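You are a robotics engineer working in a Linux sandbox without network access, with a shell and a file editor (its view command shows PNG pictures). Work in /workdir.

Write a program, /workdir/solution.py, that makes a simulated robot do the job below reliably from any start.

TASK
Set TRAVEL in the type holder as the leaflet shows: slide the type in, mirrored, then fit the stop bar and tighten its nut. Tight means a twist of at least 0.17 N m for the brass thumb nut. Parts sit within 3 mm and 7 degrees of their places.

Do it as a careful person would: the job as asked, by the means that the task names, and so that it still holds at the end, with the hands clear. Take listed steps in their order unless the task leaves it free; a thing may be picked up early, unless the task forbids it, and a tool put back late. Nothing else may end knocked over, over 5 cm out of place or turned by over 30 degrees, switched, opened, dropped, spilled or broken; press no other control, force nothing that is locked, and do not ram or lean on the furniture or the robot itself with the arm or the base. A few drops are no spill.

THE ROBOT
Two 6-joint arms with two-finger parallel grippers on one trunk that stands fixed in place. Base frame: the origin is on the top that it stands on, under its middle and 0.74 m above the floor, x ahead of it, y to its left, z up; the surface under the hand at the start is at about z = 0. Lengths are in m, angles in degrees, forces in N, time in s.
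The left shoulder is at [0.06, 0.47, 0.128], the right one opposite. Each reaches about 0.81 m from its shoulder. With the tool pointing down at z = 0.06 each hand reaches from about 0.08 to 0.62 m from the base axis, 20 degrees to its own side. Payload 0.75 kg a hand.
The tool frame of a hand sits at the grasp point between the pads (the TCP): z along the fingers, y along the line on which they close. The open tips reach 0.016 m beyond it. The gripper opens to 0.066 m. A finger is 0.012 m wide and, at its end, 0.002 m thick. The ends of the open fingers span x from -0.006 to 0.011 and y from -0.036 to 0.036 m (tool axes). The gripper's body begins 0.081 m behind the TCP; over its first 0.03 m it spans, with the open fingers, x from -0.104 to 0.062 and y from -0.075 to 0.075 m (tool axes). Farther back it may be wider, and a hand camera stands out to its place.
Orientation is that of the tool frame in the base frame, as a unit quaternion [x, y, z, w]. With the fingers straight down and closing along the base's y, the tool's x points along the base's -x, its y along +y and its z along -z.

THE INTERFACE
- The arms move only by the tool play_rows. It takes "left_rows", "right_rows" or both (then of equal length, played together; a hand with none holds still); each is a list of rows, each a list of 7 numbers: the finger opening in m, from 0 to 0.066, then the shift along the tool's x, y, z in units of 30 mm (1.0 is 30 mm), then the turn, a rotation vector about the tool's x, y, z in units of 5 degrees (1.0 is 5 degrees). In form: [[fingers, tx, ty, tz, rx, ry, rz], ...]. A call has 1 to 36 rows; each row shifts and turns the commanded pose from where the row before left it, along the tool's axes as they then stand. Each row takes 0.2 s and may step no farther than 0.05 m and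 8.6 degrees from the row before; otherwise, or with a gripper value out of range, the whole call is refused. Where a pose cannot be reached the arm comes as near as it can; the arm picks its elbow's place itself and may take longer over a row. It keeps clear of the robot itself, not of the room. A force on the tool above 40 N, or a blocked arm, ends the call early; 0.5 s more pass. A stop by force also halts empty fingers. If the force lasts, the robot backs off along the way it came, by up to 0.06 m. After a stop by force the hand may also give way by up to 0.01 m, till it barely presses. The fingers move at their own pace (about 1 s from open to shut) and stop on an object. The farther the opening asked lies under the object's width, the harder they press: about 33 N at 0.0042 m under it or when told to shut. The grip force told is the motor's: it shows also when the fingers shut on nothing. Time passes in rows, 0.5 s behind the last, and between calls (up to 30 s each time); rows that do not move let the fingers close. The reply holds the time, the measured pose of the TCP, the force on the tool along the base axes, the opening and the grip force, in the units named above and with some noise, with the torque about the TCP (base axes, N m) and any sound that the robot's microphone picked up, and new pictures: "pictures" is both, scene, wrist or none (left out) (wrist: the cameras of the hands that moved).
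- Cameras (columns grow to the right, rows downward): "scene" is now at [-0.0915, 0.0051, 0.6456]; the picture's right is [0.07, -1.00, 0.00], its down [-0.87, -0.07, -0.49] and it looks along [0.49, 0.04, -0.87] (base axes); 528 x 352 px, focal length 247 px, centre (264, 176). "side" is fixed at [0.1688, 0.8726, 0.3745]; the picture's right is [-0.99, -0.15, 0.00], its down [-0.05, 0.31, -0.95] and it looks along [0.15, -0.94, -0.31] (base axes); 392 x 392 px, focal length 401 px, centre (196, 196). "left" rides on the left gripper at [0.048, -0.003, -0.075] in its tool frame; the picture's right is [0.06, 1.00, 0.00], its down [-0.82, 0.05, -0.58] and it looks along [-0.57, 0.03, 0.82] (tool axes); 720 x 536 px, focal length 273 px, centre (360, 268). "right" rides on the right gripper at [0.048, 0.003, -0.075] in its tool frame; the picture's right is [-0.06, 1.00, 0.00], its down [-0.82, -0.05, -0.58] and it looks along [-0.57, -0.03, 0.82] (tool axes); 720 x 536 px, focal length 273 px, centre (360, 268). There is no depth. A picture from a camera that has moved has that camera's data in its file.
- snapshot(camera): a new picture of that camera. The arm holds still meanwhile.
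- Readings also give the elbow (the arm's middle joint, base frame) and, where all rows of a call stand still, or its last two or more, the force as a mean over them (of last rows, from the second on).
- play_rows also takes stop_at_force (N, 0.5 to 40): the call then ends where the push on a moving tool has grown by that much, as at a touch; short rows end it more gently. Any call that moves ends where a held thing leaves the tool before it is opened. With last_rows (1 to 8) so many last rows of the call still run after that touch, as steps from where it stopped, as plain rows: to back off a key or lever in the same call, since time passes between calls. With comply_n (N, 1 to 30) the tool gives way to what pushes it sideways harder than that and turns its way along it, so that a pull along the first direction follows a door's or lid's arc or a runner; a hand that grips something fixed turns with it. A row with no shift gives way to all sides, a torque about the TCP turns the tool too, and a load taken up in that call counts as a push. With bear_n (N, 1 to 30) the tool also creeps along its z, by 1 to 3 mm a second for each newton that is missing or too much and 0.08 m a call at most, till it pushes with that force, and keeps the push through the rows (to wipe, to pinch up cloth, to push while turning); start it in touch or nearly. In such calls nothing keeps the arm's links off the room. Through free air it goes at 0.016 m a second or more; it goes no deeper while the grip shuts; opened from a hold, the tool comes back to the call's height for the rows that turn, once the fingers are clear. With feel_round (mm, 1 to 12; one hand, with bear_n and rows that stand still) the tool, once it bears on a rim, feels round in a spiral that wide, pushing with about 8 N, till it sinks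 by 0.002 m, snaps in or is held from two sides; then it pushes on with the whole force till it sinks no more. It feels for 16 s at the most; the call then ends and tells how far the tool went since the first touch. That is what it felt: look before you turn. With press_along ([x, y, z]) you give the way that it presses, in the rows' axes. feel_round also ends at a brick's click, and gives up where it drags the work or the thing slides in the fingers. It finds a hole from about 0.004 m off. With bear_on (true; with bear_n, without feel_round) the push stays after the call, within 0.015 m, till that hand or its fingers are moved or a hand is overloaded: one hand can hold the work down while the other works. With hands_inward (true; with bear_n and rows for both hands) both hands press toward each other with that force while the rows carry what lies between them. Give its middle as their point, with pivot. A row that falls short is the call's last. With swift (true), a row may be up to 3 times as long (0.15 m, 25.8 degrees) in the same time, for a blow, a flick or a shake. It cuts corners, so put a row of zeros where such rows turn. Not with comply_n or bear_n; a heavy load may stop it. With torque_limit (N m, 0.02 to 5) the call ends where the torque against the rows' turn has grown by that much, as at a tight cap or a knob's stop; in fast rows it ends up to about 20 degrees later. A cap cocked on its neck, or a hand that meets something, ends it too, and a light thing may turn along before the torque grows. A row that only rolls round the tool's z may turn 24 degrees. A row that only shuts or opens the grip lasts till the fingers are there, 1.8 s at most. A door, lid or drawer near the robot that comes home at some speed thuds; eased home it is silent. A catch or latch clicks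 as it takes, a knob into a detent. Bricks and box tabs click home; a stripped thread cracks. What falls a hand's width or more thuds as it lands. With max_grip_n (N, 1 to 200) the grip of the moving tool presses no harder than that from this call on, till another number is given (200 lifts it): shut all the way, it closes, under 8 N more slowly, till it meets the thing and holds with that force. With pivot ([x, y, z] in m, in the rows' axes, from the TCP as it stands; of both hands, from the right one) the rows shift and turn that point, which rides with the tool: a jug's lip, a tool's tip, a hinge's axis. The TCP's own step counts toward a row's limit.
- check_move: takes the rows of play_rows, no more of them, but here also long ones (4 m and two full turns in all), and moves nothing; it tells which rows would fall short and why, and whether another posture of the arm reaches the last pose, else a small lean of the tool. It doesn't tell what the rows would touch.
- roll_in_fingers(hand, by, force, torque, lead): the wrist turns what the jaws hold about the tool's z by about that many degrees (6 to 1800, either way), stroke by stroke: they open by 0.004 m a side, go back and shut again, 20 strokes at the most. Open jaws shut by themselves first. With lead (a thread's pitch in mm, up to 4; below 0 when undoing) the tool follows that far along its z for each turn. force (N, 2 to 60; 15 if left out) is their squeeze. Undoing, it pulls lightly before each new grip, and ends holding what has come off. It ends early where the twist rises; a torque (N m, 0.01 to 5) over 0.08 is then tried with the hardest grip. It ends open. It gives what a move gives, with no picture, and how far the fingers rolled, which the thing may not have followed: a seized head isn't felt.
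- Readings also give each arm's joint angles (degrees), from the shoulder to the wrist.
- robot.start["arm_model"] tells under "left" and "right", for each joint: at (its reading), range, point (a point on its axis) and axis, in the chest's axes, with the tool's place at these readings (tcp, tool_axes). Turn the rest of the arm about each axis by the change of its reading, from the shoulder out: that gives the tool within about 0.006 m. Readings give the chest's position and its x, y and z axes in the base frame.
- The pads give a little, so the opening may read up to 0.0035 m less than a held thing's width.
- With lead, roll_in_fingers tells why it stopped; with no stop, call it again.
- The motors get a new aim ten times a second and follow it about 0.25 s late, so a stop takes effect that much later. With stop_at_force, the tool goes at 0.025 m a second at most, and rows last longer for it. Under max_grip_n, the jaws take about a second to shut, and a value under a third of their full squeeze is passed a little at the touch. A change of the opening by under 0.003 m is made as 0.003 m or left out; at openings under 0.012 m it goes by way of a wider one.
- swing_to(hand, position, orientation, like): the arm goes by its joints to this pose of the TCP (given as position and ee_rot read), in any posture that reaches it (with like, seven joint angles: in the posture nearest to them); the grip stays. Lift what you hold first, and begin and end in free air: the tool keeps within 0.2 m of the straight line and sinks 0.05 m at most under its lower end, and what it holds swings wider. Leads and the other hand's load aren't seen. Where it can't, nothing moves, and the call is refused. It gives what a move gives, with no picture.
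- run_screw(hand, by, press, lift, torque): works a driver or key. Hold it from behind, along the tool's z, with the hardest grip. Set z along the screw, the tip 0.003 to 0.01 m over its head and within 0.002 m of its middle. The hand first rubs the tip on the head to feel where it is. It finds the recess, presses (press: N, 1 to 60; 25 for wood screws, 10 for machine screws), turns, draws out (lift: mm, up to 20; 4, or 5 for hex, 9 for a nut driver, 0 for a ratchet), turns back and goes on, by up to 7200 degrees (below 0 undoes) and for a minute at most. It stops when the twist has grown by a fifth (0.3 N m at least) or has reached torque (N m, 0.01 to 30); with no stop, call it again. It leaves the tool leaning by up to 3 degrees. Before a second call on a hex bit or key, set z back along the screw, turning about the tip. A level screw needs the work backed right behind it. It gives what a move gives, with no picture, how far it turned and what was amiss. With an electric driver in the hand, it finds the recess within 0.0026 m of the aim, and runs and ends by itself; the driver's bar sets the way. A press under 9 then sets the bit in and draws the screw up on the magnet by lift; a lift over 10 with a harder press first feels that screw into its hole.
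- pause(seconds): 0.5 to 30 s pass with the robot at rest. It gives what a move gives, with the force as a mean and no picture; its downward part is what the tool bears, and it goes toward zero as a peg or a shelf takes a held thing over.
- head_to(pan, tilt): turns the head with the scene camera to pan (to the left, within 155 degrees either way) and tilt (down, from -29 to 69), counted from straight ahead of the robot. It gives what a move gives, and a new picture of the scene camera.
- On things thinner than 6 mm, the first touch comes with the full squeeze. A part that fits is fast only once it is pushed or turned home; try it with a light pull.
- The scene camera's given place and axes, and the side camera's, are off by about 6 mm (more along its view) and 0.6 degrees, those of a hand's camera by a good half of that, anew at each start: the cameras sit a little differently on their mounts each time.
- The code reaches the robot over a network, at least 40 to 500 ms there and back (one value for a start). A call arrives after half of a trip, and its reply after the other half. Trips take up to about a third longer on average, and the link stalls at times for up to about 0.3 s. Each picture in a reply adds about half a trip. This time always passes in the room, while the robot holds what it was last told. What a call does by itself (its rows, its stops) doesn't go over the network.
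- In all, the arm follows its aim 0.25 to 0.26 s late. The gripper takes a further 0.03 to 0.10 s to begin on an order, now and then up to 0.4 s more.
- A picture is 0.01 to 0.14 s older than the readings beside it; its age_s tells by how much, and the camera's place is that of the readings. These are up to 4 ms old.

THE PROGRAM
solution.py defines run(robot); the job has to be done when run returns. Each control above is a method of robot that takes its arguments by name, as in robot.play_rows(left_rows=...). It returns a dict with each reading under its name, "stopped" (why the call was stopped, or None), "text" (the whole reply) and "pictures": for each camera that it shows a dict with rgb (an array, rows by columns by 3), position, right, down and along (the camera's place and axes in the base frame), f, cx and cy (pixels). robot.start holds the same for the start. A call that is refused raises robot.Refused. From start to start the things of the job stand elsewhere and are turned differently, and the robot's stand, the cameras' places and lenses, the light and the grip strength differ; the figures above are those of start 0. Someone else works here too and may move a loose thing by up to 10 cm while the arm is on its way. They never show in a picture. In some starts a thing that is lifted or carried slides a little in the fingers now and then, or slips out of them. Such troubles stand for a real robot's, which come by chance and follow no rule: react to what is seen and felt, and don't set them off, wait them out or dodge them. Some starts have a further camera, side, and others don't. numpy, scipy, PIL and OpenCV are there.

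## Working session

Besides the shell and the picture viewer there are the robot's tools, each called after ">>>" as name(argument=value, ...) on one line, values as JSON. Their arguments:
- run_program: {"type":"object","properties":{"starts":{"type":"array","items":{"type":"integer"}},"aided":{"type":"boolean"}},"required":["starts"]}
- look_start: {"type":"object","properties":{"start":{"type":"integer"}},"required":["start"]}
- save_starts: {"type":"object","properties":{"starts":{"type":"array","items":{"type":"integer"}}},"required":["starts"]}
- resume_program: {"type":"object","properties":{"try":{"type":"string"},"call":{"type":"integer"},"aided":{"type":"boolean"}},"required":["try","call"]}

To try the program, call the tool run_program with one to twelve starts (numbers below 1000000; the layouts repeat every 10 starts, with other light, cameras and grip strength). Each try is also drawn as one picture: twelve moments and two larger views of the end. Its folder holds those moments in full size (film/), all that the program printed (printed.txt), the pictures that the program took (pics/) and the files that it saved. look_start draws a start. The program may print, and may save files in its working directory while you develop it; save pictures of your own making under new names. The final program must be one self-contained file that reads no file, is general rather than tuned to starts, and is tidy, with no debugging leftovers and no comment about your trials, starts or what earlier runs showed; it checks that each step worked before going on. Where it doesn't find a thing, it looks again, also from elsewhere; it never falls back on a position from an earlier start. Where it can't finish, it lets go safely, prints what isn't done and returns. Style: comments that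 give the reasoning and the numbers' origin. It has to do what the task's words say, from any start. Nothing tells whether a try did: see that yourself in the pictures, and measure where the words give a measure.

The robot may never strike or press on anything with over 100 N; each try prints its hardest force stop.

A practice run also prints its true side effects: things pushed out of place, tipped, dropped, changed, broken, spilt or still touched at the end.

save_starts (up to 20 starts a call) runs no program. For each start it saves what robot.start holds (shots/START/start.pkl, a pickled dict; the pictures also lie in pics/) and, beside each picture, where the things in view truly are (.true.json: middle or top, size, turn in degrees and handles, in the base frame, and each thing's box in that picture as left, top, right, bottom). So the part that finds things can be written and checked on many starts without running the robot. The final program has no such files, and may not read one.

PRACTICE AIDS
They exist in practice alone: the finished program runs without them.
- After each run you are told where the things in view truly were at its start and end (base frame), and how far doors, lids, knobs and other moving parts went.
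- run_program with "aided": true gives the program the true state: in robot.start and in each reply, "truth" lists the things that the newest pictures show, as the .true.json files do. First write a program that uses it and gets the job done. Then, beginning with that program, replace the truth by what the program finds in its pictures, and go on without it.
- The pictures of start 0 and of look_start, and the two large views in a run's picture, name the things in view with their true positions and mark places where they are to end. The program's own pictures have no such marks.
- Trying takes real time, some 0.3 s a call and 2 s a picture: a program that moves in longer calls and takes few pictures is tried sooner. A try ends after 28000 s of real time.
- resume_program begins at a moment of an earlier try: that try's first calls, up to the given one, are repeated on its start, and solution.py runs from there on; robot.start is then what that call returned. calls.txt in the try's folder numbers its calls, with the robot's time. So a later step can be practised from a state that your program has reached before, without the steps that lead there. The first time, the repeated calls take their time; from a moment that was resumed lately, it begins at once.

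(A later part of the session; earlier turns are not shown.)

```bash
cd /workdir && cat src/30_edges.py src/40_models.py
```

```text
# ---------------------------------------------------------------- pictures

WARM, LIGHT = 0, 1      # the two layers of a shot in which edges are sought
# Kinds of edges: how much each layer rises across them, going outward (where both are 0, any step
# of brightness or colour counts), and whether they count only while the wall below them is hidden.
WARMER, LIGHTER, DARKER, ANY_STEP, FAR_STEP = (1, 0, 0), (0, 0.3, 0), (0, -0.3, 0), (0, 0, 0), (0, 0, 1)


class Shot:
    """A hand camera's picture with the arm's state at that time."""

    def __init__(self, arm):
        picture = arm.reply["pictures"][arm.side]
        self.arm, self.q, self.width, self.rgb = arm, arm.q, arm.width, picture["rgb"]
        self.focal = picture["f"]
        self.centre = np.array([picture["cx"], picture["cy"]]) - 0.5
        self.size = np.array(self.rgb.shape[1::-1])
        soft = cv2.GaussianBlur(self.rgb.astype(np.float32), (0, 0), 0.7)
        red, blue = soft[..., 0], soft[..., 2]
        self.colours = [red + 8, blue + 8, soft.mean(2) + 8]
        # Both layers are ratios, so that they change little with light and shade.
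        self.layers = [(red - blue) / (red + blue + 16), np.log(self.colours[2])]
        self.hidden = np.zeros(red.shape, np.uint8)
        for side in (-1, 1):
            for bulk in FINGER_BULK:
                self.hide((bulk + (0, self.width / 2, 0)) * (1, side, 1), inv(arm.seat()))

    def camera(self, error=None):
        return self.arm.true_chain(self.q, error)[0] @ self.arm.seat(error)

    def project(self, points):
        return points[..., :2] / np.maximum(points[..., 2:], 1) * self.focal + self.centre

    def hide(self, corners, to_camera):
        hull = cv2.convexHull(np.int32(self.project(moved(to_camera, corners))))
        cv2.fillConvexPoly(self.hidden, hull, 1)

    def pixel(self, image, uv):
        uv = np.clip(np.rint(uv), 0, self.size - 1).astype(int)
        return image[uv[..., 1], uv[..., 0]]

    def shows(self, uv, fingers=False):
        inside = np.all((uv > 3) & (uv < self.size - 4), axis=-1)
        return inside if fingers else inside & (self.pixel(self.hidden, uv) == 0)


def sample(image, uv):
    return map_coordinates(image, [uv[..., 1], uv[..., 0]], order=1, mode="nearest")


class Outline:
    """Points along the edges of a thing. Each has the edge's direction, the way out of the
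    face that it bounds, and its kind. Blur makes a bright face look larger; swell is by how
    many pixels it may."""

    def __init__(self, on_fingers=False, swell=0):
        self.table = np.zeros((0, 12))
        self.on_fingers, self.swell = on_fingers, swell

    points = property(lambda self: self.table[:, :3])
    along = property(lambda self: self.table[:, 3:6])
    out = property(lambda self: self.table[:, 6:9])
    rise = property(lambda self: self.table[:, 9:11])
    far_only = property(lambda self: self.table[:, 11] > 0)

    def line(self, start, end, out, kind, spacing):
        start, run = np.array(start, float), np.subtract(end, start)
        count = max(1, round(norm(run) / spacing))
        points = start + (0.05 + 0.9 * (np.arange(count)[:, None] + 0.5) / count) * run
        rest = np.tile(np.r_[run / norm(run), out, kind], (count, 1))
        self.table = np.vstack([self.table, np.c_[points, rest]])
        return self

    def path(self, corners, z, kind, spacing):
        """Level edges through corners, with their face on the left."""
        for (x0, y0), (x1, y1) in zip(corners, corners[1:]):
            out = np.array([y1 - y0, x0 - x1, 0]) / np.hypot(y1 - y0, x1 - x0)
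            self.line((x0, y0, z), (x1, y1, z), out, kind, spacing)
        return self

    def circle(self, x, y, z, radius, kind, spacing):
        """The rim of a disc, or of a hole if the radius is below 0."""
        angles = np.linspace(0, 2 * np.pi, int(2 * np.pi * abs(radius) / spacing) + 1) * np.sign(radius)
        return self.path(list(zip(x + radius * np.cos(angles), y + radius * np.sin(angles))), z, kind, spacing)


def seen_edges(shot, outline, to_camera):
    """Pixels of an outline's points, their outward directions, and which are in view."""
    points = moved(to_camera, outline.points)
    uv = shot.project(points)
    along = shot.project(points + 0.1 * outline.along @ to_camera[:3, :3].T) - uv
    out = outline.out @ to_camera[:3, :3].T
    across = along[:, ::-1] * (1, -1) / (norm(along, axis=1)[:, None] + 1e-9)
    across *= np.sign((across * (shot.project(points + 0.1 * out) - uv)).sum(1))[:, None]
    shown = shot.shows(uv, outline.on_fingers) & (points[:, 2] > 20)
    return uv, across, shown & (((out * points).sum(1) > 0) | ~outline.far_only)


def find_edges(shot, outline, to_camera, reach):
    """Seeks each edge up to reach pixels to either side of where it is expected. Gives the
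    points for which one was found, the pixel found and the direction across the edge."""
    uv, across, shown = seen_edges(shot, outline, to_camera)
    offsets = np.arange(-reach - 0.5, reach + 0.6, 0.5)
    grid = (uv[:, None, None] + offsets[:, None, None] * across[:, None, None]
            + np.array([-1, 0, 1])[:, None] * (across[:, ::-1] * (1, -1))[:, None, None])
    # Relative slopes, but linear in the pixels, or blur would shift an edge to its dark side.
    profiles = [sample(colour, grid).mean(2) for colour in shot.colours]
    red, blue, light = (2 * np.gradient(p, axis=1) / p.mean(1, keepdims=True) for p in profiles)
    warm = (red - blue) / 2
    signed = outline.rise.any(1)
    slope = np.where(signed[:, None], warm * outline.rise[:, :1] + light * outline.rise[:, 1:],
                     np.hypot(light, 1.5 * warm))
    index = np.arange(len(uv))
    peak = slope[:, 1:-1].argmax(1) + 1
    before, top, after = (slope[index, peak + k] for k in (-1, 0, 1))
    offset = offsets[peak] + 0.25 * (before - after) / np.minimum(before - 2 * top + after, -1e-9)
    # Grain, felt and the wood's figure give slopes of about 0.01 a pixel.
    found = shown & (top > np.where(signed, 0.02, 0.03)) & (top >= before) & (top >= after) & (signed | (reach < 4))
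    return index[found], (uv + offset[:, None] * across)[found], across[found], shown


def contrast(shot, outline, to_camera, shifts, step=3):
    """How well an outline fits at each of some shifts (camera axes), from -1 to 1."""
    _, across, _ = seen_edges(shot, outline, to_camera)
    signed = outline.rise.any(1)
    uv = shot.project(moved(to_camera, outline.points[signed]) + shifts[:, None])
    inner, outer = uv - step * across[signed], uv + step * across[signed]
    rise = sum((shot.pixel(layer, outer) - shot.pixel(layer, inner)) * outline.rise[signed, k]
               for k, layer in enumerate(shot.layers))
    shown = shot.shows(inner, outline.on_fingers) & shot.shows(outer, outline.on_fingers)
    return ((np.clip(rise / 0.15, -1, 1) - 0.3) * shown).mean(1)


def fit(views, start, sigma, reaches=(6, 3, 2, 2), prior=None):
    """Adjusts numbers so that outlines lie on their edges. A view is (shot, outline, place),
    where place(numbers) is the pose from the outline to the camera. The numbers are
    expected within sigma of prior. Gives them and, for each view, the share of the points
    in view that have an edge within a pixel, and how many those are."""
    numbers = np.array(start, float)
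    prior = numbers.copy() if prior is None else prior
    for reach in reaches:
        edges = [find_edges(shot, outline, place(numbers), reach) for shot, outline, place in views]

        def misses(values):
            return [((shot.project(moved(place(values), outline.points[index])) - uv) * across).sum(1)
                    for (shot, outline, place), (index, uv, across, _) in zip(views, edges)]

        miss = np.concatenate(misses(numbers))
        slopes = [(np.concatenate(misses(numbers + 0.001 * nudge)) - miss) / 0.001 for nudge in np.diag(sigma)]
        swell = np.concatenate([np.full(len(edge[0]), view[1].swell) for view, edge in zip(views, edges)])
        slopes, step = np.array(slopes + [swell]).T, np.zeros(len(sigma) + 1)
        for _ in range(4):      # Cauchy weights keep wrong edges from pulling
            weighted = slopes.T / (1 + ((miss + slopes @ step) / (reach / 3)) ** 2)
            step = -np.linalg.solve(weighted @ slopes + np.eye(len(step)),
                                    weighted @ miss + np.r_[(numbers - prior) / sigma, 0])
        numbers += step[:-1] * sigma
    near = [int((np.abs(miss) < 1).sum()) for miss in misses(numbers)]
    return numbers, [(count / max(1, edge[3].sum()), count) for count, edge in zip(near, edges)]


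def top_view(shot, centre, half, z, scale):
    """The shot as seen from above on the level z, half mm around centre at scale mm a pixel.
    Gives the two layers, where they are valid, and the base x and y of the rows and columns."""
    xs, ys = (c + np.arange(-h, h + 0.01, scale) for c, h in zip(centre, np.broadcast_to(half, 2)))
    grid = np.stack(np.meshgrid(xs, ys, [z], indexing="ij"), -1)[:, :, 0]
    points = moved(inv(shot.camera()), grid)
    uv = shot.project(points).astype(np.float32)
    layers = [cv2.remap(layer, uv, None, cv2.INTER_LINEAR, borderMode=cv2.BORDER_REPLICATE)
              for layer in shot.layers]
    return layers, shot.shows(uv) & (points[..., 2] > 20), xs, ys


# ------------------------------------------------------- fingers and holder
# All sizes below were measured in hand camera pictures from several sides.

# A finger, from the middle of its tip's inner edge (tool axes, y outward). It grows
# wider and thicker toward the hand, and its inner face falls back.
FINGER_HALF, FINGER_THICK = 5.0, 1.5
FRONT_EDGE, BACK_EDGE = np.array([0.2, 0.447, -1]), np.array([-0.355, 0.096, -1])
# Corners of the blade and the base, which hide the room, with a margin of some pixels.
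FINGER_BULK = [np.array([(6.5, -1, 0), (6.5, 3, 0), (-6, -1, 0), (16, 23, -42), (-25, 3, -55), (0, 25, -65)]),
               np.array([(14, 10, -38), (14, 150, -38), (-25, 3, -55), (-50, 4, -80), (-50, 150, -80)])]


def finger_points(width):
    """Points on the outer faces of the fingers' lowest 25 mm."""
    return [(across * 5 + height * edge[0], side * (width / 2 + FINGER_THICK + height * FRONT_EDGE[1]), -height)
            for side in (-1, 1) for height in range(0, 26, 5)
            for across, edge in ((1, FRONT_EDGE), (0, np.zeros(3)), (-1, BACK_EDGE))]


def finger_outline(width):
    outline = Outline(on_fingers=True)
    front, back = np.array([FINGER_HALF, width / 2, 0]), np.array([-FINGER_HALF, width / 2, 0])
    outer = front + (0, FINGER_THICK, 0)
    for side in (-1, 1):
        mirror = 1, side, 1
        outline.line(front * mirror, back * mirror, (0, 0, 1), LIGHTER, 0.8)
        outline.line(back * mirror, (back + 25 * BACK_EDGE) * mirror, (-1, 0, 0), LIGHTER, 1.6)
        outline.line(outer * mirror, (outer + 20 * FRONT_EDGE) * mirror, (0, side, 0), LIGHTER, 1.4)
    return outline


# The holder's frame: its middle on the table, y along the channel to the closed end.
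HOLDER_HALF = 27.0, 120.5
LANDING, RAILS = 13.0, 21.0     # heights of the channel's floor and of the rails beside it
MOUTH_Y, THROAT_Y, END_Y = -67.0, -54.9, 110.8
MOUTH_HALF, SLOT_HALF = 10.0, 5.4
POST_X, POST_Y = 19.0, -43.0    # the pin is at -x, the stud at +x
PIN_TOP, STUD_TOP = 28.0, 39.0
# The holder as blocks, each with its place, half of its length and breadth, and its height.
HOLDER_BLOCKS = [(at(), HOLDER_HALF, LANDING), (at(y=30), (27, 90.5), RAILS),
                 (at(-18.5, -63), (8.5, 4), RAILS), (at(18.5, -63), (8.5, 4), RAILS),
                 (at(-POST_X, POST_Y), (3, 3), PIN_TOP), (at(POST_X, POST_Y), (3, 3), STUD_TOP)]


def holder_outline(free_to):
    """The rim, the posts' tops, and the channel's edges up to the y where type may hide them."""
    x, y = HOLDER_HALF
    outline, bevelled = Outline(), x - 0.4
    outline.path([(-bevelled, MOUTH_Y - 6), (-bevelled, -y), (bevelled, -y), (bevelled, MOUTH_Y - 6)],
                 LANDING - 0.2, WARMER, 2.5)
    outline.path([(x, MOUTH_Y), (x, y), (-x, y), (-x, MOUTH_Y)], RAILS, WARMER, 3)
    for side, top in ((1, STUD_TOP), (-1, PIN_TOP)):
        outline.path([(side * MOUTH_HALF, MOUTH_Y), (side * SLOT_HALF, THROAT_Y)], RAILS, ANY_STEP, 1.5)
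        outline.path([(side * SLOT_HALF, THROAT_Y), (side * SLOT_HALF, free_to)], RAILS, ANY_STEP, 3)
        outline.circle(side * POST_X, POST_Y, top, 2.0, DARKER, 0.8)
    return outline.path([(SLOT_HALF, END_Y), (-SLOT_HALF, END_Y)], RAILS, ANY_STEP, 3)


HOLDER, FILLED_HOLDER = holder_outline(END_Y), holder_outline(POST_Y)


def spot_holder(shot):
    """The pose of the grey bar on the wood that has the holder's size, roughly, or None."""
    scale = 3.0
    (warm, light), valid, xs, ys = top_view(shot, (300, 100), (210, 420), RAILS - 4, scale)
    wood = np.median(warm[valid])
    steel = (warm < 0.5 * wood) & (light > np.median(light[valid]) - 1.0)   # the trays' felt is dark
    field = np.where(valid, np.where(steel, 1, -1), 0).astype(np.float32)
    x, y = np.meshgrid(*[np.arange(-50, 51) * scale] * 2, indexing="ij")
    best = 0.65, None       # the holder scores over 0.7, trays and the leaflet up to 0.62
    for yaw in range(-60, 61, 3):
        across, along, _ = np.abs(moved(at(yaw=-yaw), np.stack([x, y, 0 * x], -1))).T.transpose(0, 2, 1)
        inside = (across < HOLDER_HALF[0]) & (along < HOLDER_HALF[1])
        around = (across < HOLDER_HALF[0] + 20) & (along < HOLDER_HALF[1] + 20) & ~inside
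        inside &= across > 14       # the type may cover its middle
        kernel = (inside / inside.sum() - around / around.sum()) / 2
        score = cv2.filter2D(field, -1, kernel.astype(np.float32), borderType=cv2.BORDER_CONSTANT)
        row, column = np.unravel_index(score.argmax(), score.shape)
        if score[row, column] > best[0]:
            best = score[row, column], at(xs[row], ys[column], 0, yaw)
    return best[1]


def nudged(pose, numbers):
    return pose @ motion(numbers[:3], numbers[3:])


def match_holder(shot, holder, span, turn):
    """The holder's pose in the camera, sought within span mm and turn degrees of holder."""
    to_camera, best = inv(shot.camera()), (-1, None)
    steps = np.arange(-span, span + 0.1, 1.5)
    shifts = np.stack(np.meshgrid(steps, steps, [0]), -1).reshape(-1, 3)
    for yaw in np.arange(-turn, turn + 0.1, 1):
        pose = holder @ at(yaw=yaw)
        scores = contrast(shot, HOLDER, to_camera @ pose, shifts @ to_camera[:3, :3].T)
        if scores.max() > best[0]:
            best = scores.max(), to_camera @ motion(shifts[scores.argmax()]) @ pose
    numbers, [(share, count)] = fit([(shot, HOLDER, lambda n: nudged(best[1], n))], np.zeros(6),
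                                    np.r_[8, 8, 8, np.radians([2, 2, 2])], (10, 6, 3, 2))
    return nudged(best[1], numbers), share, count


def match_fingers(shot):
    """The shift of the camera's seat that puts the fingertips where the shot has them."""
    arm, steps = shot.arm, np.arange(-9, 9.1, 0.5)
    shifts = np.stack(np.meshgrid(steps, steps, np.arange(-8, 8.1, 2)), -1).reshape(-1, 3)
    to_camera = inv(CAMERA_SEAT[arm.side])
    scores = contrast(shot, finger_outline(shot.width), to_camera, shifts, step=2)
    return -CAMERA_SEAT[arm.side][:3, :3] @ shifts[scores.argmax()]


def calibrate(arm, sights, holder, closely):
    """Finds the arm's hidden errors and the holder's pose from sights of the holder, each a
    shot and the holder's pose in its camera. Tells how well each shot then fits."""
    sigma = np.r_[ERROR_SIGMA, 100, 100, 1]
    numbers, count = np.r_[arm.error, 0, 0, 0], len(ERROR_SIGMA)
    seat = arm.error[SEAT][:3].copy()
    marks = [HOLDER.points[seen_edges(shot, HOLDER, pose)[2]][::10] for shot, pose in sights]

    def holder_at(values):
        return holder @ motion((*values[count:-1], 0), (0, 0, values[-1]))

    def place(shot):
        return lambda values: inv(shot.camera(values[:count])) @ holder_at(values)

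    def misses(values):
        pixels = [shot.project(moved(place(shot)(values), points)) - shot.project(moved(pose, points))
                  for (shot, pose), points in zip(sights, marks)]
        return np.concatenate([np.ravel(p) / 3 for p in pixels] + [(values[SEAT][:3] - seat) / 0.5, values / sigma])

    # First agree with the separate sights, by the pixels of the holder's outline...
    for _ in range(4):
        miss = misses(numbers)
        slopes = np.array([misses(numbers + 0.001 * nudge) - miss for nudge in np.diag(sigma)]).T / 0.001
        step = np.zeros(len(sigma))
        for _ in range(5):
            weighted = slopes.T / (1 + np.abs(miss + slopes @ step))
            step = -np.linalg.solve(weighted @ slopes, weighted @ miss)
        numbers += step * sigma
    # ...then lay the holder's and the fingers' edges on all pictures at once.
    views = [(shot, HOLDER, place(shot)) for shot, _ in sights]
    views += [(shot, finger_outline(shot.width), lambda n: inv(arm.seat(n[:count]))) for shot, _ in sights]
    numbers, quality = fit(views, numbers, sigma, (5, 3, 2, 2) if closely else (5,), prior=np.zeros(len(sigma)))
    arm.error = numbers[:count]
    return holder_at(numbers), [share for share, _ in quality]
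```

```bash
cd /workdir && cat src/50_parts.py src/55_fallen.py
```

```text
# ------------------------------------------------------------------- parts
# A part's frame is the middle of its underside, with the axes that it has in the holder.

# The width of each type and the corners of its mirrored glyph (x,y in 0.1 mm, holes after "|").
GLYPHS = {
    "ornament": (14.0, "71,0 0,51 -71,0 0,-51 | 27,0 0,-19 -27,0 0,19"),
    "L": (15.4, "-95,-66 -81,-65 -73,-48 76,-47 81,-62 95,-61 95,9 79,10 77,-11 -74,-10 -73,43 -32,51 "
          "-31,68 -95,61"),
    "E": (16.0, "-95,-69 -80,-69 -76,-52 75,-50 80,-70 95,-70 95,58 42,61 42,45 71,42 74,-13 13,-12 "
          "11,22 31,25 30,39 -30,40 -31,25 -10,23 -9,-13 -74,-11 -73,47 -37,55 -37,69 -95,66"),
    "V": (18.9, "-95,9 -95,-10 75,-71 80,-85 95,-84 95,-13 81,-13 76,-28 -31,12 76,49 80,36 95,35 95,85 "
          "79,82 75,69"),
    "A": (20.3, "-95,-92 -80,-89 -74,-78 95,-21 95,17 -72,76 -80,91 -95,89 -95,11 -78,10 -74,27 -34,13 "
          "-35,-43 -74,-55 -77,-36 -95,-35 | -13,-36 -12,8 59,-15"),
    "R": (18.0, "-95,-78 -79,-78 -75,-63 75,-63 79,-80 95,-80 95,11 82,42 57,55 22,55 0,46 -14,29 -75,64 "
          "-80,80 -95,79 -95,29 -18,-9 -17,-23 -76,-24 -78,-5 -95,-5 | 2,-24 6,3 16,15 46,19 73,8 74,-24"),
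    "T": (17.1, "-95,-43 -80,-43 -75,-19 75,-19 73,-57 37,-60 37,-75 95,-75 95,75 37,75 37,60 73,57 75,20 "
          "-75,21 -80,44 -95,44"),
    "K": (20.5, "-95,92 -95,36 -9,-20 -19,-31 -75,-30 -80,-8 -95,-9 -95,-93 -79,-93 -75,-73 76,-72 80,-92 "
          "95,-93 95,-13 79,-9 76,-31 10,-31 75,33 79,22 95,23 95,78 78,78 75,59 23,10 -75,77 -80,92"),
    "P": (15.5, "-95,-65 -78,-66 -75,-49 76,-49 80,-66 95,-68 95,18 87,45 68,65 23,68 -4,59 -22,36 -24,-7 "
          "-74,-7 -79,18 -95,18 | -2,-8 3,17 23,25 63,25 75,9 76,-9"),
}


def rectangle(x, y):
    return [(x, -y), (x, y), (-x, y), (-x, -y), (x, -y)]


class Part:
    """What a kind of part looks like from above. It repeats after a turn of period degrees."""

    sure = 0.8      # the parts score over 0.85 from near by, and other things under 0.75

    def __init__(self, name, half, top, period, outline):
        self.name, self.half, self.top, self.period, self.outline = name, np.array(half), top, period, outline
        x, y = np.meshgrid(*(np.arange(1.25 - h, h - 1.2, 0.5) for h in half), indexing="ij")
        self.face = np.c_[x.ravel(), y.ravel(), np.full(x.size, top)]

    def colours(self, shot, to_camera):
        """Warmth and light of the points of the top face that show, and which those are."""
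        uv = shot.project(moved(to_camera, self.face))
        shown = shot.shows(uv)
        return sample(shot.layers[WARM], uv[shown]), sample(shot.layers[LIGHT], uv[shown]), shown


class Letter(Part):
    """A brass type: a bright glyph, raised by 2 mm over a dark face."""

    def __init__(self, name):
        width, text = GLYPHS[name]
        loops = [np.array([pair.split(",") for pair in loop.split()], float) / 10 for loop in text.split("|")]
        outline = Outline(swell=0.5)
        for loop in loops:
            outline.path([*loop, loop[0]], 21, DARKER, 0.8)
        super().__init__(name, (12, width / 2), 21, 180 if name == "ornament" else 360, outline)
        inside = [[cv2.pointPolygonTest(np.float32(loop), (x, y), True) for x, y, _ in self.face] for loop in loops]
        depth = np.min([inside[0], *-np.array(inside[1:])], axis=0)
        clear = np.abs(depth) > 0.5     # not blurred by an edge
        self.face, self.ink = self.face[clear], depth[clear] > 0

    def likeness(self, shot, to_camera):
        warm, light, shown = self.colours(shot, to_camera)
        ink = self.ink[shown]
        if shown.mean() < 0.6 or not 0 < ink.mean() < 1 or np.median(warm) < 0.08:
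            return 0
        bright = light > (np.median(light[ink]) + np.median(light[~ink])) / 2
        return 1 - 4 * np.mean(bright != ink)       # the most alike, V and a turned A, differ in a tenth


class Plain(Part):
    """A part of one colour, told by its warmth and by its light against the wood's."""

    def __init__(self, name, half, top, period, outline, warm, light):
        super().__init__(name, half, top, period, outline)
        self.warm, self.light = warm, light

    def likeness(self, shot, to_camera):
        warm, light, shown = self.colours(shot, to_camera)
        if shown.mean() < 0.6:
            return 0
        light = light - np.percentile(shot.layers[LIGHT][::8, ::8], 85)
        return float(self.warm[0] < np.median(warm) < self.warm[1] and self.light[0] < np.median(light) < self.light[1])


def bar_outline():
    outline = Outline().path(rectangle(27, 7), 10, ANY_STEP, 1.2)
    return outline.circle(POST_X, 0, 10, -3.25, ANY_STEP, 0.6).circle(-POST_X, 0, 10, -3.25, ANY_STEP, 0.6)


def nut_outline():
    """Chamfer and knurl blur the near half of the rim. Its sides, which show well against the
    fingers, tell how far away a held nut is. Its bore looks dark or bright by what lies under it."""
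    return Outline(on_fingers=True).circle(0, 0, 16, 12, FAR_STEP, 1).circle(0, 0, 16, -3.1, ANY_STEP, 0.5)


LETTERS = {name: Letter(name) for name in GLYPHS}
SPACER = Plain("spacer", (12, 6), 19, 180, Outline().path(rectangle(11.8, 5.8), 19, ANY_STEP, 0.8),
               warm=(-0.12, 0.16), light=(-0.8, 2))
BAR = Plain("stop bar", (27, 7), 10, 180, bar_outline(), warm=(-0.12, 0.16), light=(-4, -0.7))
NUT = Plain("thumb nut", (12, 12), 16, 1, nut_outline(), warm=(0.22, 1), light=(-2.5, 2))

STANDING = np.r_[3, 3, 3, np.radians([0.3, 0.3, 5])]    # how far a spotted pose may be off
HANGING = np.r_[3, 3, 3, np.radians([3, 6, 5])]


def spot(shot, part, centre, half, floor, yaws=None, count=4):
    """Likely poses of a part that stands on the level floor near centre, best first."""
    z = floor + part.top
    scale = float(np.clip(1.3 * (shot.camera()[2, 3] - z) / shot.focal, 0.5, 1.0))
    radius = norm(part.outline.points[:, :2], axis=1).max()
    layers, valid, xs, ys = top_view(shot, centre, np.add(half, radius), z, scale)
    valid = cv2.erode(valid.astype(np.uint8), np.ones((3, 3)))
    # Slopes as complex numbers, capped so that a faint edge counts nearly as a bold one.
    # Squared, they lose their sign and keep their direction.
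    warm, light = (np.dot(np.stack(np.gradient(cv2.GaussianBlur(layer, (0, 0), 0.7)), -1), (1, 1j)) * valid
                   for layer in layers)
    signed = light / np.sqrt(np.abs(light) ** 2 + 0.04 ** 2)
    either = (light ** 2 + 2 * warm ** 2) / (np.abs(light) ** 2 + 2 * np.abs(warm) ** 2 + 0.02 ** 2)
    rise, size = np.sign(part.outline.rise[:, 1]), int(radius / scale) + 1
    if yaws is None:
        yaws = np.arange(0, part.period, 100 / radius)      # the outline moves by 1.7 mm a step
    scores = np.zeros((len(yaws), *valid.shape), np.float32)
    for score, yaw in zip(scores, yaws):
        cells = np.rint(moved(at(yaw=yaw), part.outline.points)[:, :2] / scale).astype(int) + size
        out = moved(at(yaw=yaw), part.outline.out)[:, :2] @ (1, 1j)
        for field, weights in ((signed, out * rise), (either, out ** 2 * (rise == 0))):
            for take in (np.real, np.imag) if weights.any() else ():
                kernel = np.zeros((2 * size + 1,) * 2, np.float32)
                np.add.at(kernel, tuple(cells.T), take(weights) / len(cells))
                score += cv2.filter2D(np.float32(take(field)), -1, kernel, borderType=cv2.BORDER_CONSTANT)
    best, poses = scores.max(0), []
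    best[np.abs(xs - centre[0]) > np.broadcast_to(half, 2)[0]] = 0
    best[:, np.abs(ys - centre[1]) > np.broadcast_to(half, 2)[1]] = 0
    while len(poses) < count and best.max() > 0.25:
        row, column = np.unravel_index(best.argmax(), best.shape)
        poses.append(at(xs[row], ys[column], floor, yaws[scores[:, row, column].argmax()]))
        cv2.circle(best, (int(column), int(row)), int(3 / scale), 0, -1)
    return poses


def examine(shot, part, pose, sigma=STANDING):
    """Lays a part's outline on the shot. Gives its pose, the share of its edges that fit,
    and how like the part its face looks there, both from 0 to 1."""
    to_camera = inv(shot.camera()) @ pose @ at(z=part.top)
    numbers, [(share, count)] = fit([(shot, part.outline, lambda n: nudged(to_camera, n) @ at(z=-part.top))],
                                    np.zeros(6), sigma, (3, 2, 2))
    to_camera = nudged(to_camera, numbers) @ at(z=-part.top)
    if count < 0.2 * len(part.outline.points):
        return pose, 0, 0
    return shot.camera() @ to_camera, share, part.likeness(shot, to_camera)


def find(shot, part, centre, half, floor, count=4):
    """Poses near centre, at any yaw, that look like the part, with their scores, best first."""
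    found = [examine(shot, part, pose) for pose in spot(shot, part, centre, half, floor, None, count)]
    return sorted(((min(share, likeness), pose) for pose, share, likeness in found), key=lambda pair: -pair[0])


def identify(shot, part, centre, half, floor):
    """As find, but only what surely is that part and no other letter."""
    found = [(score, pose) for score, pose in find(shot, part, centre, half, floor) if score > part.sure]
    rivals = [letter for letter in LETTERS.values() if letter is not part and isinstance(part, Letter)]
    return [(score, pose) for score, pose in found
            if all(other < score for rival in rivals for other, _ in find(shot, rival, pose[:2, 3], 3, floor, 1))]


def track(shot, part, pose, hanging=False):
    """The exact pose of a known part that is near pose, or None. Only its edges are asked for,
    since the fingers cast shadows on its face. A hanging part may have slid down in them."""
    yaws = yaw_of(pose) + (np.arange(-16, 17, 4) if part.period > 1 else np.zeros(1))
    seen, share, _ = examine(shot, part, pose, HANGING if hanging else STANDING)
    for slide in (0, 3, 6) if hanging else (0,):
        for guess in spot(shot, part, pose[:2, 3], 6, pose[2, 3] - slide, yaws, 3):
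            other, other_share, _ = examine(shot, part, guess, HANGING if hanging else STANDING)
            if other_share - 0.01 * slide > share:
                seen, share = other, other_share
    note("      track", part.name, (inv(pose) @ seen)[:3, 3], np.degrees(turn_of(inv(pose) @ seen)), round(share, 2))  # DEV
    return seen if share > 0.7 else None


def facing(pose, like, part):
    """Of the poses in which a part looks the same as in pose, the one turned most like another."""
    turn = wrapped(yaw_of(pose) - yaw_of(like))
    return pose @ at(yaw=wrapped(turn, part.period) - turn)


# ------------------------------------------------------------ fallen parts
# A part that has slipped out of the fingers may lie any way up, or lean on something. Its
# inner edges hardly show, so it is told by its colour and its silhouettes from several sides.

# On the holder, which has its colour, a spacer that has fallen flat is told by its profile instead.
PROFILE = [(8, 0), (8, 4), (5, 4), (5, 9), (12, 9), (12, 19)]
PROFILE = np.array(PROFILE + [(-x, z) for x, z in PROFILE[::-1]] + PROFILE[:1]) - (0, 9.5)
FLAT_SPACER = Plain("spacer", (12, 9.5), 12, 360, Outline().path(list(PROFILE), 12, ANY_STEP, 0.8),
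                    SPACER.warm, SPACER.light)
SPACER_IN_FLAT = motion((0, -9.5, 6), (-np.pi / 2, 0, 0))


def prism(corners, low, high):
    return np.array([(x, y, z) for x, y in corners for z in (low, high)], float)


def body_of(part):
    """The convex pieces of a part: the nut's hub and wheel, or a type's foot, neck, head and glyph."""
    if part is BAR:
        return [prism(rectangle(*part.half), 0, part.top)]
    if part is NUT:
        ring = np.array([moved(at(yaw=yaw), (1, 0, 0))[:2] for yaw in range(0, 360, 20)])
        return [prism(6.5 * ring, 0, 6), prism(12.2 * ring, 6, 15)]
    body = [prism(rectangle(x, part.half[1]), low, high) for x, low, high in ((8, 0, 4), (5, 4, 9), (12, 9, 19))]
    if part is not SPACER:
        body.append(prism(cv2.convexHull(np.float32(part.outline.points[:, :2]))[:, 0], 19, 21))
    return body


def middle_of(part, pose):
    return moved(pose, (0, 0, part.top / 2))


def crossing(eyes, points):
    """The point nearest to the rays from eyes through points."""
    across = [np.eye(3) - np.outer(ray, ray) / (ray @ ray) for ray in np.subtract(points, eyes)]
    return np.linalg.solve(sum(across), sum(part @ eye for part, eye in zip(across, eyes)))


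def match_face(shots, part, point):
    """The part's pose if its top face shows about point, or None. One shot tells
    its height and tilt poorly; several tell them well."""
    sights = [(shot.camera()[:3, 3], pose) for shot in shots
              for _, pose in identify(shot, part, point[:2], 12, point[2] - part.top / 2)[:1]]
    if len(sights) < 2:
        return None
    eyes, faces = zip(*((eye, moved(pose, (0, 0, part.top))) for eye, pose in sights))
    face = at(*crossing(eyes, faces), yaw_of(sights[0][1]))

    def place(k):       # after the pose's six numbers, two for each shot allow for the arm's errors
        to_camera = inv(shots[k].camera())
        return lambda n: at(*n[6 + 2 * k:8 + 2 * k]) @ to_camera @ nudged(face, n[:6]) @ at(z=-part.top)

    sigma = np.r_[3, 3, 3, np.radians([10, 10, 5]), np.full(2 * len(shots), 0.5)]
    views = [(shot, part.outline, place(k)) for k, shot in enumerate(shots)]
    numbers, quality = fit(views, np.zeros(len(sigma)), sigma, (5, 3, 3, 2, 2))
    pose = nudged(face, numbers[:6]) @ at(z=-part.top)
    note("      face", part.name, len(sights), pose[:3, 3], round(tilt_of(pose), 1), np.array(quality)[:, 0])  # DEV
    return pose if np.mean(quality, axis=0)[0] > 0.8 else None     # the part itself gives over 0.9


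def tint(shot, part, others):
    """For each pixel 1 if it has the part's colour and -1 if not, but 0 where the fingers or
    other things, given as points and poses, may hide the part. Colours are taken against the wood's."""
    red, green, blue = np.log(cv2.GaussianBlur(np.float32(shot.rgb), (0, 0), 0.7) + 8).transpose(2, 0, 1)
    wood = (np.abs(red - green - 0.2) < 0.1) & (np.abs(green - blue - 0.32) < 0.12) & (shot.hidden == 0)
    yellow, warm, light = (layer - np.median(layer[wood]) for layer in
                           (green - blue - 0.6 * np.maximum(np.abs(red - green), 0.1), red - blue, green))
    if part is BAR:         # dark grey or, on its walls, very dark brown; never as blue as the felt
        margin = np.maximum(np.minimum(-0.2 - warm, (-0.6 - light) / 2), (-1.3 - light) / 2)
        margin = np.minimum(margin, warm + 0.68)
    elif part is SPACER:    # grey and bright
        margin = np.minimum(-0.13 - warm, (light + 0.6) / 2)
    else:                   # brass is yellower by 0.4, by 0.2 where it glares, and by 0.1 on a dark face
        margin = yellow - np.interp(light, (-0.9, -0.4), (0.04, 0.15))
    free = np.uint8(shot.hidden == 0)
    for points, pose in others:
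        hull = cv2.convexHull(np.int32(shot.project(moved(inv(shot.camera()) @ pose, points))))
        cv2.polylines(cv2.fillConvexPoly(free, hull, 0), [hull], True, 0, 3)
    return np.clip(margin / 0.06, -1, 1) * free


def lumps(shots, part, others, centre, half, heights, least):
    """Points near centre where all shots show a lump of the part's colour and size, clearest first.
    The part itself scores about 0.5 where it lies free."""
    axes = [np.arange(c - h, c + h + 1, 2.0) for c, h in zip(centre, np.broadcast_to(half, 2))] + [heights]
    grid, score = np.stack(np.meshgrid(*axes, indexing="ij"), -1), 0
    for shot in shots:
        to_camera = inv(shot.camera())
        size = 0.4 * norm(part.half) * shot.focal / moved(to_camera, (*centre, 10))[2]
        colour = np.maximum(tint(shot, part, others), 0)
        lump = cv2.GaussianBlur(colour, (0, 0), size) - cv2.GaussianBlur(colour, (0, 0), 2.5 * size)
        score = score + shot.pixel(lump, shot.project(moved(to_camera, grid))) / len(shots)
    points = []
    while score.max() > least:
        points.append(grid[np.unravel_index(score.argmax(), score.shape)])
        note("      lump", points[-1], round(score.max(), 2))  # DEV
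        score[norm(grid[..., :2] - points[-1][:2], axis=-1) < 25] = 0
    return points


def match_body(shots, part, others, point):
    """The pose in which the part, lying about point, covers most of its colour and least else,
    and how well the two then overlap, from 0 to 1."""
    body, windows = body_of(part), []
    points, splits = np.vstack(body) - (0, 0, part.top / 2), np.cumsum([len(piece) for piece in body])[:-1]
    sides = np.vstack([np.sign(piece - piece.mean(0)) for piece in body])
    for shot in shots:      # cut out at 0.3 mm a pixel
        to_camera, reach = inv(shot.camera()), norm(part.half) + 14
        middle = moved(to_camera, point)
        zoom, size = middle[2] / shot.focal / 0.3, int(2 * reach / 0.3)
        warp = np.c_[zoom * np.eye(2), size / 2 - zoom * shot.project(middle)]
        windows.append((shot, to_camera, warp, cv2.warpAffine(tint(shot, part, others), warp, (size, size))))

    def covers(numbers):
        pose = motion(point + numbers[:3], numbers[3:] / 15)    # turns count by a 15 mm lever
        placed = moved(pose, points)
        placed[:, 2] -= min(0, placed[:, 2].min() + 2)      # nothing lies under the table's top
        # The spacer's walls mirror the table, so only its upper faces have its colour.
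        shown = np.split(((sides * pose[2, :3]).max(1) > 0.35) | (part is not SPACER), splits)
        for shot, to_camera, warp, colour in windows:
            mask = np.zeros(colour.shape, np.uint8)
            corners = np.int32(16 * (shot.project(moved(to_camera, placed)) @ warp[:, :2] + warp[:, 2]))
            for piece, keep in zip(np.split(corners, splits), shown):
                cv2.fillConvexPoly(mask, cv2.convexHull(piece[keep]), 1, shift=4)
            yield colour, mask

    def cost(numbers):
        return -sum(cv2.mean(colour, mask)[0] * cv2.countNonZero(mask) for colour, mask in covers(numbers))

    def refine(numbers, steps):
        simplex = numbers + np.vstack([np.zeros(6), 2 * np.eye(6)])
        return minimize(cost, numbers, method="Nelder-Mead", options=dict(initial_simplex=simplex, maxfev=steps)).x

    # Every part looks much the same after half a turn about its own z axis.
    turns = [Rotation.from_euler("ZYZ", (heading, tilt, spin), degrees=True).as_rotvec()
             for tilt in range(0, 181, 30) for heading in range(0, 360 if tilt % 180 else 1, 20)
             for spin in range(0, 1 if part is NUT else 180, 30)]
    tries = [np.r_[0, 0, 0, 15 * turn] for turn in turns]
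    for keep, steps in ((40, 50), (8, 150), (3, 300)):
        tries = [refine(numbers, steps) for numbers in sorted(tries, key=cost)[:keep]]
    best = min(tries, key=cost)
    both, either = 0, 1
    for colour, mask in covers(best):
        near = cv2.dilate(mask, np.ones((21, 21))) > 0
        both += (colour[mask > 0] > 0).sum()
        either += (colour[mask > 0] < 0).sum() + (colour[near] > 0).sum()
    note("      costs", [round(cost(t)) for t in tries])  # DEV
    return motion(point + best[:3], best[3:] / 15) @ at(z=-part.top / 2), both / either
```

```bash
cd /workdir && sed -n 1,345p src/60_job.py
```

```text
# --------------------------------------------------------------------- job

# The leaflet's order, from the closed end of the channel, and where each part is to sit.
LINE = [LETTERS[name] for name in ("ornament", *"LEVART", "ornament")] + [SPACER]
PARTS = LINE + [BAR, NUT]
THINGS = PARTS + [LETTERS["K"], LETTERS["P"]]       # these two stay in their tray
HOMES = [at(0, END_Y - 2 * sum(part.half[1] for part in LINE[:k]) - LINE[k].half[1], LANDING)
         for k in range(len(LINE))] + [at(0, POST_Y, RAILS), at(POST_X, POST_Y, RAILS + BAR.top)]

TRAY = 4.0          # height of the trays' felt
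CLEAR = 62.0        # fingertips this high carry any part over the stud
STAGE_Y = -100.0    # where parts are set down on the landing
OVER_RAILS = RAILS + 5      # fingertips this high clear the rails and reach 6 mm down a type's body
TIGHT = 0.17        # N m, from the task
TRIES = 8

# Views of the holder for calibration, in its frame: x, y, z, yaw, lean.
VIEWS = {
    "left": [(30, 0, 150, 0, 0), (10, 40, 90, 0, 15), (35, -50, 80, 0, -10), (0, 60, 110, -90, 0),
             (0, -30, 75, -90, 0), (20, 110, 100, -40, 0), (0, 0, 120, 60, 10), (0, -70, 75, 90, 0),
             (0, -80, 60, 0, 0)],
    "right": [(0, -170, 150, 90, 20), (0, -120, 80, 90, 25), (-30, -160, 110, 135, 10),
              (30, -160, 110, 45, 10), (20, -190, 120, 0, 0), (0, -200, 80, 90, 0)],
}
OVERVIEWS = {"left": [down(320, 160, 230), down(400, 220, 230), down(280, 280, 230, -90), down(260, 60, 230)],
             "right": [down(310, -60, 230, 60, 10), down(300, -100, 230, 90, 25), down(240, 0, 230, 30)]}
PARK = {"left": down(290, 400, 150), "right": down(240, -260, 200)}
# Middles of the patches of the table that are searched for parts, each in one picture.
PATCHES = [(x, y) for y in (450, 350, -100, 0, 100, 250, -200) for x in (230, 370)]
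PATCH_HALF = 95, 75
AROUND = [(0, 0), (0, 80), (0, -80), (90, 45), (90, -45), (-90, 45), (-90, -45)]
# Sideways shifts with which a hole is tried on its post; its chamfer catches from 1 mm off.
FEELERS = [(0, 0), (0, 0), (0, 1), (0, -1), (1, 0), (-1, 0)]
# Bare spots of the table, in the holder's frame, where a fallen part is stood up, and the heading
# along which the left hand can lean farthest there.
SPOTS, TIP_HEADING = [(-85, -75, 0), (-85, -15, 0)], 150


def lifted(pose):
    return at(z=CLEAR - pose[2, 3]) @ pose


class Job:
    def __init__(self, robot):
        self.left, self.right = Arm(robot, "left"), Arm(robot, "right")
        self.busy = self.left               # the arm that is not parked
        self.source = None                  # where its fingers took the part that they carry
        self.missed = None                  # where the part stood when a try to take it failed
        self.holder = None
        self.poses = [None] * len(THINGS)   # where each part was last seen standing
        self.lost_at = np.array(PATCHES[0])     # where a search for a lost part begins
        self.done = 0                       # how many of the parts are set
        self.tries = 0                      # how often the present step has failed

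    part = property(lambda self: PARTS[self.done])
    home = property(lambda self: HOMES[self.done])
    stands = property(lambda self: self.poses[self.done] is not None)

    def local(self, pose):
        """A pose's point in the holder's frame."""
        return moved(inv(self.holder), pose[:3, 3])

    def by_holder(self, pose, margin):
        return np.all(np.abs(self.local(pose)[:2]) < np.add(HOLDER_HALF, margin))

    def nearer(self, point):
        return self.left if point[1] > 10 else self.right

    # ---- moving

    def rise(self, arm):
        if arm.pose[2, 3] < CLEAR - 4:
            arm.move(lifted(arm.pose), pace=8, rest=0)

    def park(self, arm):
        if norm(gap(arm.pose, PARK[arm.side])[:3]) > 20:
            self.rise(arm)
            arm.move(PARK[arm.side])

    def view(self, arm, goal, opening=None):
        """Up, across and down to goal, once the other arm is out of the way; takes a picture there."""
        self.park(self.right if arm is self.left else self.left)
        self.busy = arm
        if norm(gap(arm.pose, goal)[:2]) > 5 or opening is not None:
            self.rise(arm)
            arm.opening = opening or arm.opening
            over = lifted(goal) if goal[2, 3] < CLEAR - 4 else goal
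            if arm.plan(arm.pose, over, arm.q, 20) is None:     # at full stretch the hand cannot turn on the spot
                arm.move(PARK[arm.side], rest=0)
            if over is not goal:
                arm.move(over, rest=0)
        arm.move(goal, picture=True)
        return arm.look()

    def let_go(self):
        """Frees the hand after a trouble. What it still carries goes back to where it stood."""
        arm, source, self.source = self.busy, self.source, None
        if source is not None and arm.width > 8:
            self.view(arm, at(z=5) @ source)
            arm.move(source, pace=2, touching=True)
        arm.relax()
        if arm.opening == 0:
            arm.set_fingers(arm.width + 8)
        self.rise(arm)

    # ---- seeing

    def overview(self, arm):
        """A picture from high up that shows the holder, and its rough pose. Every other try
        at a step begins from another place."""
        for pose in np.roll(OVERVIEWS[arm.side], -(self.tries // 2), axis=0):
            shot = self.view(arm, pose, OPEN)
            holder = spot_holder(shot)
            if holder is not None:
                return shot, holder
        raise Trouble("the holder is not in sight")

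    def calibrate(self, arm):
        """Learns the arm's hidden errors from pictures of the holder, which also ties both arms together."""
        arm.error, arm.frame = np.zeros(len(ERROR_SIGMA)), np.eye(4)
        shot, holder = self.overview(arm)
        arm.error[SEAT][:3] = match_fingers(shot)
        seeming, sights = holder, []
        if arm is self.right:
            # From so far aside, a tilt of the camera belies the holder's distance, which is known by now.
            eye, holder = shot.camera()[:3, 3], self.holder
            rays = (holder[:3, 3] - eye, seeming[:3, 3] - eye)
            seeming = motion(eye, np.cross(*rays) / np.dot(*rays)) @ motion(-eye) @ holder
        for view in [None] + VIEWS[arm.side]:
            if view is not None:
                if not arm.reaches(holder @ down(*view)):
                    continue
                shot, seeming = self.view(arm, holder @ down(*view)), holder
            rough = len(sights) < 4
            pose, share, count = match_holder(shot, seeming, 15 if rough else 6, 5 if rough else 2)
            if share > 0.55 and count > 40:
                sights.append((shot, pose))
                holder, _ = calibrate(arm, sights, holder, closely=False)
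        if len(sights) < 0.6 * len(VIEWS[arm.side]):
            raise Trouble("too few pictures show the holder clearly")
        holder, shares = calibrate(arm, sights, holder, closely=True)
        note("cal", arm.side, holder[:2, 3], round(yaw_of(holder), 2), np.array(shares[:len(sights)]), np.array(shares[len(sights):]))  # DEV
        if min(shares) < 0.45 or np.mean(shares) < 0.8:     # a sound fit gives about 0.93
            raise Trouble("the pictures of the holder do not agree")
        if arm is self.left:
            self.holder = holder
        arm.frame = self.holder @ inv(holder)

    def track_holder(self, arm):
        """Follows small shifts of the holder in the hand's present picture."""
        shot = arm.look()
        to_camera = inv(shot.camera()) @ self.holder
        numbers, [(share, count)] = fit([(shot, FILLED_HOLDER, lambda n: nudged(to_camera, n))], np.zeros(6),
                                        np.r_[2, 2, 0.01, 1e-4, 1e-4, 0.01], (8, 4, 2))
        note("      holder", numbers[:2], round(np.degrees(numbers[5]), 2), round(share, 2), count)  # DEV
        if share < 0.45:
            raise Trouble("the holder is not where it was")
        self.holder = self.holder @ at(*numbers[:2], 0, np.degrees(numbers[5]))

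    def find_holder(self):
        """Finds the holder anew, however far it has gone."""
        shot, holder = self.overview(self.left)
        holder = shot.camera() @ match_holder(shot, holder, 15, 5)[0]
        self.holder = at(*holder[:2, 3], 0, yaw_of(holder))
        self.track_holder(self.left)
        self.view(self.left, self.holder @ down(15, -40, 100))
        self.track_holder(self.left)

    def others(self):
        """The parts, other than the one in work, whose places are known, with their poses."""
        poses = [self.holder @ home for home in HOMES[:self.done]] + [None] + self.poses[self.done + 1:]
        return [(part, pose) for part, pose in zip(THINGS, poses) if pose is not None]

    def vacant(self, point):
        return all(norm(point[:2] - pose[:2, 3]) > 10 for _, pose in self.others())

    def covers(self):
        """What may hide the part in work or be taken for it, as points and their poses."""
        covers = [(np.vstack(body_of(part)), pose) for part, pose in self.others()]
        if self.part is SPACER:     # it has the holder's colour
            covers += [(prism(rectangle(*half), 0, top), self.holder @ place) for place, half, top in HOLDER_BLOCKS]
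        return covers

    def survey(self, patch):
        """A picture of a patch of the table from the nearer hand, or None if it is out of reach.
        Notes the missing parts that stand there, the one in work last, lest its twin be taken for it."""
        arm, yaw = (self.left, -90) if patch[1] > 60 else (self.right, 90)
        views = (down(*patch, 20, yaw, lean) @ motion((-10, 0, -110)) for lean in (0, 15, 30))
        view = next((view for view in views if arm.reaches(view)), None)
        if view is None or not 100 < patch[0] < 520:
            return None
        shot = self.view(arm, view, OPEN)
        for k in reversed(range(self.done, len(THINGS))):
            if self.poses[k] is None:
                found = (pose for _, pose in identify(shot, THINGS[k], patch, PATCH_HALF, TRAY))
                self.poses[k] = next((pose for pose in found if self.vacant(pose[:3, 3])), None)
                if self.poses[k] is not None: note("found", THINGS[k].name, self.poses[k][:3, 3], round(yaw_of(self.poses[k])))  # DEV
        return shot

    def take_stock(self):
        for patch in PATCHES:
            if any(pose is None for pose in self.poses[:len(PARTS)]):
                self.survey(patch)

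    def hints(self, patch, shot, least):
        """Points of a patch where the part in work seems to stand or, by that score at least, to lie."""
        if shot is None:
            return []
        faces = [(self.part, TRAY)]
        if self.by_holder(at(*patch), 80):
            faces += [(self.part, self.home[2, 3])] + [(FLAT_SPACER, LANDING + 2)] * (self.part is SPACER)
        points = [middle_of(face, pose) for face, z in faces for _, pose in identify(shot, face, patch, PATCH_HALF, z)]
        points += lumps([shot], self.part, self.covers(), patch, PATCH_HALF, [12.0], least)
        # Farther from the holder stand the leaflet and the neighbours' things.
        return [point for point in points
                if self.vacant(point) and np.all(np.abs(self.local(at(*point))[:2] + (45, 0)) < (160, 335))]

    def leads(self):
        """Points where the part in work may be: where it was, around where it was lost, and anywhere."""
        if self.stands:
            yield middle_of(self.part, self.poses[self.done])
        for patch in self.lost_at + AROUND:
            yield from self.hints(patch, self.survey(patch), 0.4)
        self.poses[self.done:] = [None] * (len(THINGS) - self.done)     # it may have struck others
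        shots = [self.survey(patch) for patch in PATCHES]
        for least in (0.4, 0.2):
            for patch, shot in zip(PATCHES, shots):
                yield from self.hints(patch, shot, least)

    def inspect(self, point):
        """Looks at a point from all sides, steeply for a face and aslant for a silhouette.
        Gives the pose of the part in work if it is there, any way up, or None."""
        arm, part, shots = self.nearer(point), self.part, []
        for yaw, back in ((90, 0), (90, 50), (0, 50), (-90, 0), (-90, 50), (-170, 50)):
            views = (at(*point[:2], CLEAR + 8, yaw) @ down(x=-back, lean=lean) for lean in (0, -20, 20, -30))
            view = next((view for view in views if arm.reaches(view)), None)
            if view is not None:
                shots.append(self.view(arm, view, OPEN))
        self.poses[self.done] = None
        if len(shots) < 2:
            return None
        found = lumps(shots, part, self.covers(), point[:2], 24, np.arange(4, 47, 2.0), 0.2)
        point = found[0] if found and not (part is SPACER and self.by_holder(at(*point), 0)) else point
        pose = match_face(shots, part, point)
        if pose is not None:
            self.poses[self.done] = pose if tilt_of(pose) < 3.5 else None
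            return pose
        pose = match_face(shots, FLAT_SPACER, point) if part is SPACER else None
        if pose is not None:
            return pose @ SPACER_IN_FLAT
        if not found or any(match_face(shots, letter, point) is not None for letter in LETTERS.values()):
            return None     # another letter is to be left alone
        pose, overlap = match_body(shots, part, self.covers(), point)
        note("   inspect", len(shots), middle_of(part, pose), round(tilt_of(pose)), round(overlap, 2))  # DEV
        return pose if overlap > 0.7 else None

    def locate(self):
        """The pose of the part in work, any way up."""
        pose, tried = self.poses[self.done], []
        if self.stands and self.grasp(pose) and not self.by_holder(pose, 10):
            return pose
        for point in self.leads():
            if all(norm(point - other) > 8 for other in tried):
                tried.append(point)
                pose = self.inspect(point)
                if pose is not None:
                    return pose
        raise Trouble("the %s is nowhere to be seen" % self.part.name)

    def see(self, arm, pose, hanging=False):
        seen = track(arm.look(), self.part, pose, hanging)
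        if seen is None:
            raise Trouble("the %s is not where it should be" % self.part.name)
        return facing(seen, pose, self.part)

    # ---- handling

    def room(self, grip, opening):
        """How near the open fingers come to the holder or another part."""
        blocks = [(self.holder @ place, half, top) for place, half, top in HOLDER_BLOCKS]
        blocks += [(pose, part.half, part.top) for part, pose in self.others()]
        points = moved(grip, finger_points(opening))
        return min(norm(np.maximum(np.abs(moved(inv(pose), points)) - (*half, top), 0), axis=1).min()
                   for pose, half, top in blocks)

    def grasp(self, pose):
        """The best way to take the standing part, or None: arm, fingertips in the part's frame, and
        the width there. The left hand takes a type by its sides, which leaves its foot free for the
        rails, and the bar by its ends. The right hand faces the other way, and leans to reach the holder."""
        part = self.part
        height = {BAR: 3.5, NUT: 8}.get(part, 12)
        for arm, lean in ((self.left, 0), (self.right, 20), (self.left, -15), (self.left, -30), (self.left, 20)):
            crosswise = (part is BAR) != (arm is self.right)
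            width = 2 * part.half[0 if crosswise else 1]
            ahead = (90 if arm is self.right else -20) - yaw_of(pose)
            yaws = ahead + np.array([0, -45, 45]) if part is NUT else 90 * crosswise + np.array([0, 180])
            for yaw in sorted(yaws, key=lambda yaw: abs(wrapped(yaw - ahead))):
                grip = down(0, 0, height + abs(lean) / 20, yaw, lean)
                if part is NUT and not lean:
                    grip = grip @ motion((TIP[0], 0, 0))    # on the wrist's axis
                if arm.reaches(lifted(pose @ grip), pose @ grip) and self.room(pose @ grip, width + 12) > 1:
                    return arm, grip, width
        return None

    def pick(self, pose):
        """Takes the standing part up. Gives the arm and the part's pose in its hand."""
        part = self.part
        for _ in range(3):
            grasp, self.missed = self.grasp(pose), pose
            if grasp is None:
                raise Trouble("neither hand can take the %s where it stands" % part.name)
            arm, grip, width = grasp
            shot = self.view(arm, lifted(pose @ grip), min(OPEN, width + 18))
            found = identify(shot, part, pose[:2, 3], 50, pose[2, 3])
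            if not found:
                raise Trouble("the %s is not where it was" % part.name)
            pose, before = facing(found[0][1], pose, part), pose
            note("   look", arm.side, part.name, gap(before, pose)[:3], round(yaw_of(pose) - yaw_of(before), 1), round(found[0][0], 2))  # DEV
            if norm(gap(before, pose)[:2]) < 8 and abs(wrapped(yaw_of(pose) - yaw_of(before))) < 8:
                break
        arm.opening = min(OPEN, width + 12)
        arm.move(at(z=part.top + 4 - grip[2, 3]) @ pose @ grip, pace=8, picture=True)
        pose = self.see(arm, pose)
        arm.move(pose @ grip, pace=4)
        arm.settle(pose @ grip, 0.9)
        arm.set_fingers(0)
        note("   width", round(arm.width - width, 1), arm.reply[arm.side + "_grip_force"])  # DEV
        if not -3.5 < arm.width - width < 1:
            raise Trouble("the fingers did not close squarely on the " + part.name)
        x, y, z = self.local(pose)
        if part in LINE and abs(x) < MOUTH_HALF and MOUTH_Y - 16 < y < 0 and z < RAILS - 4:
            # Its foot may be under the rails.
            held = inv(arm.pose) @ pose
            arm.move(self.holder @ at(y=STAGE_Y - y) @ inv(self.holder) @ arm.pose, pace=4, touching=True)
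            pose = arm.pose @ held
        self.source, self.missed = arm.pose, None
        return arm, inv(arm.pose) @ pose

    def release(self, arm, opening):
        arm.relax()
        self.source = None
        arm.set_fingers(opening)

    def hover(self, arm, held, place):
        """Brings the held part over its place and sees both again. Gives its pose in the hand."""
```

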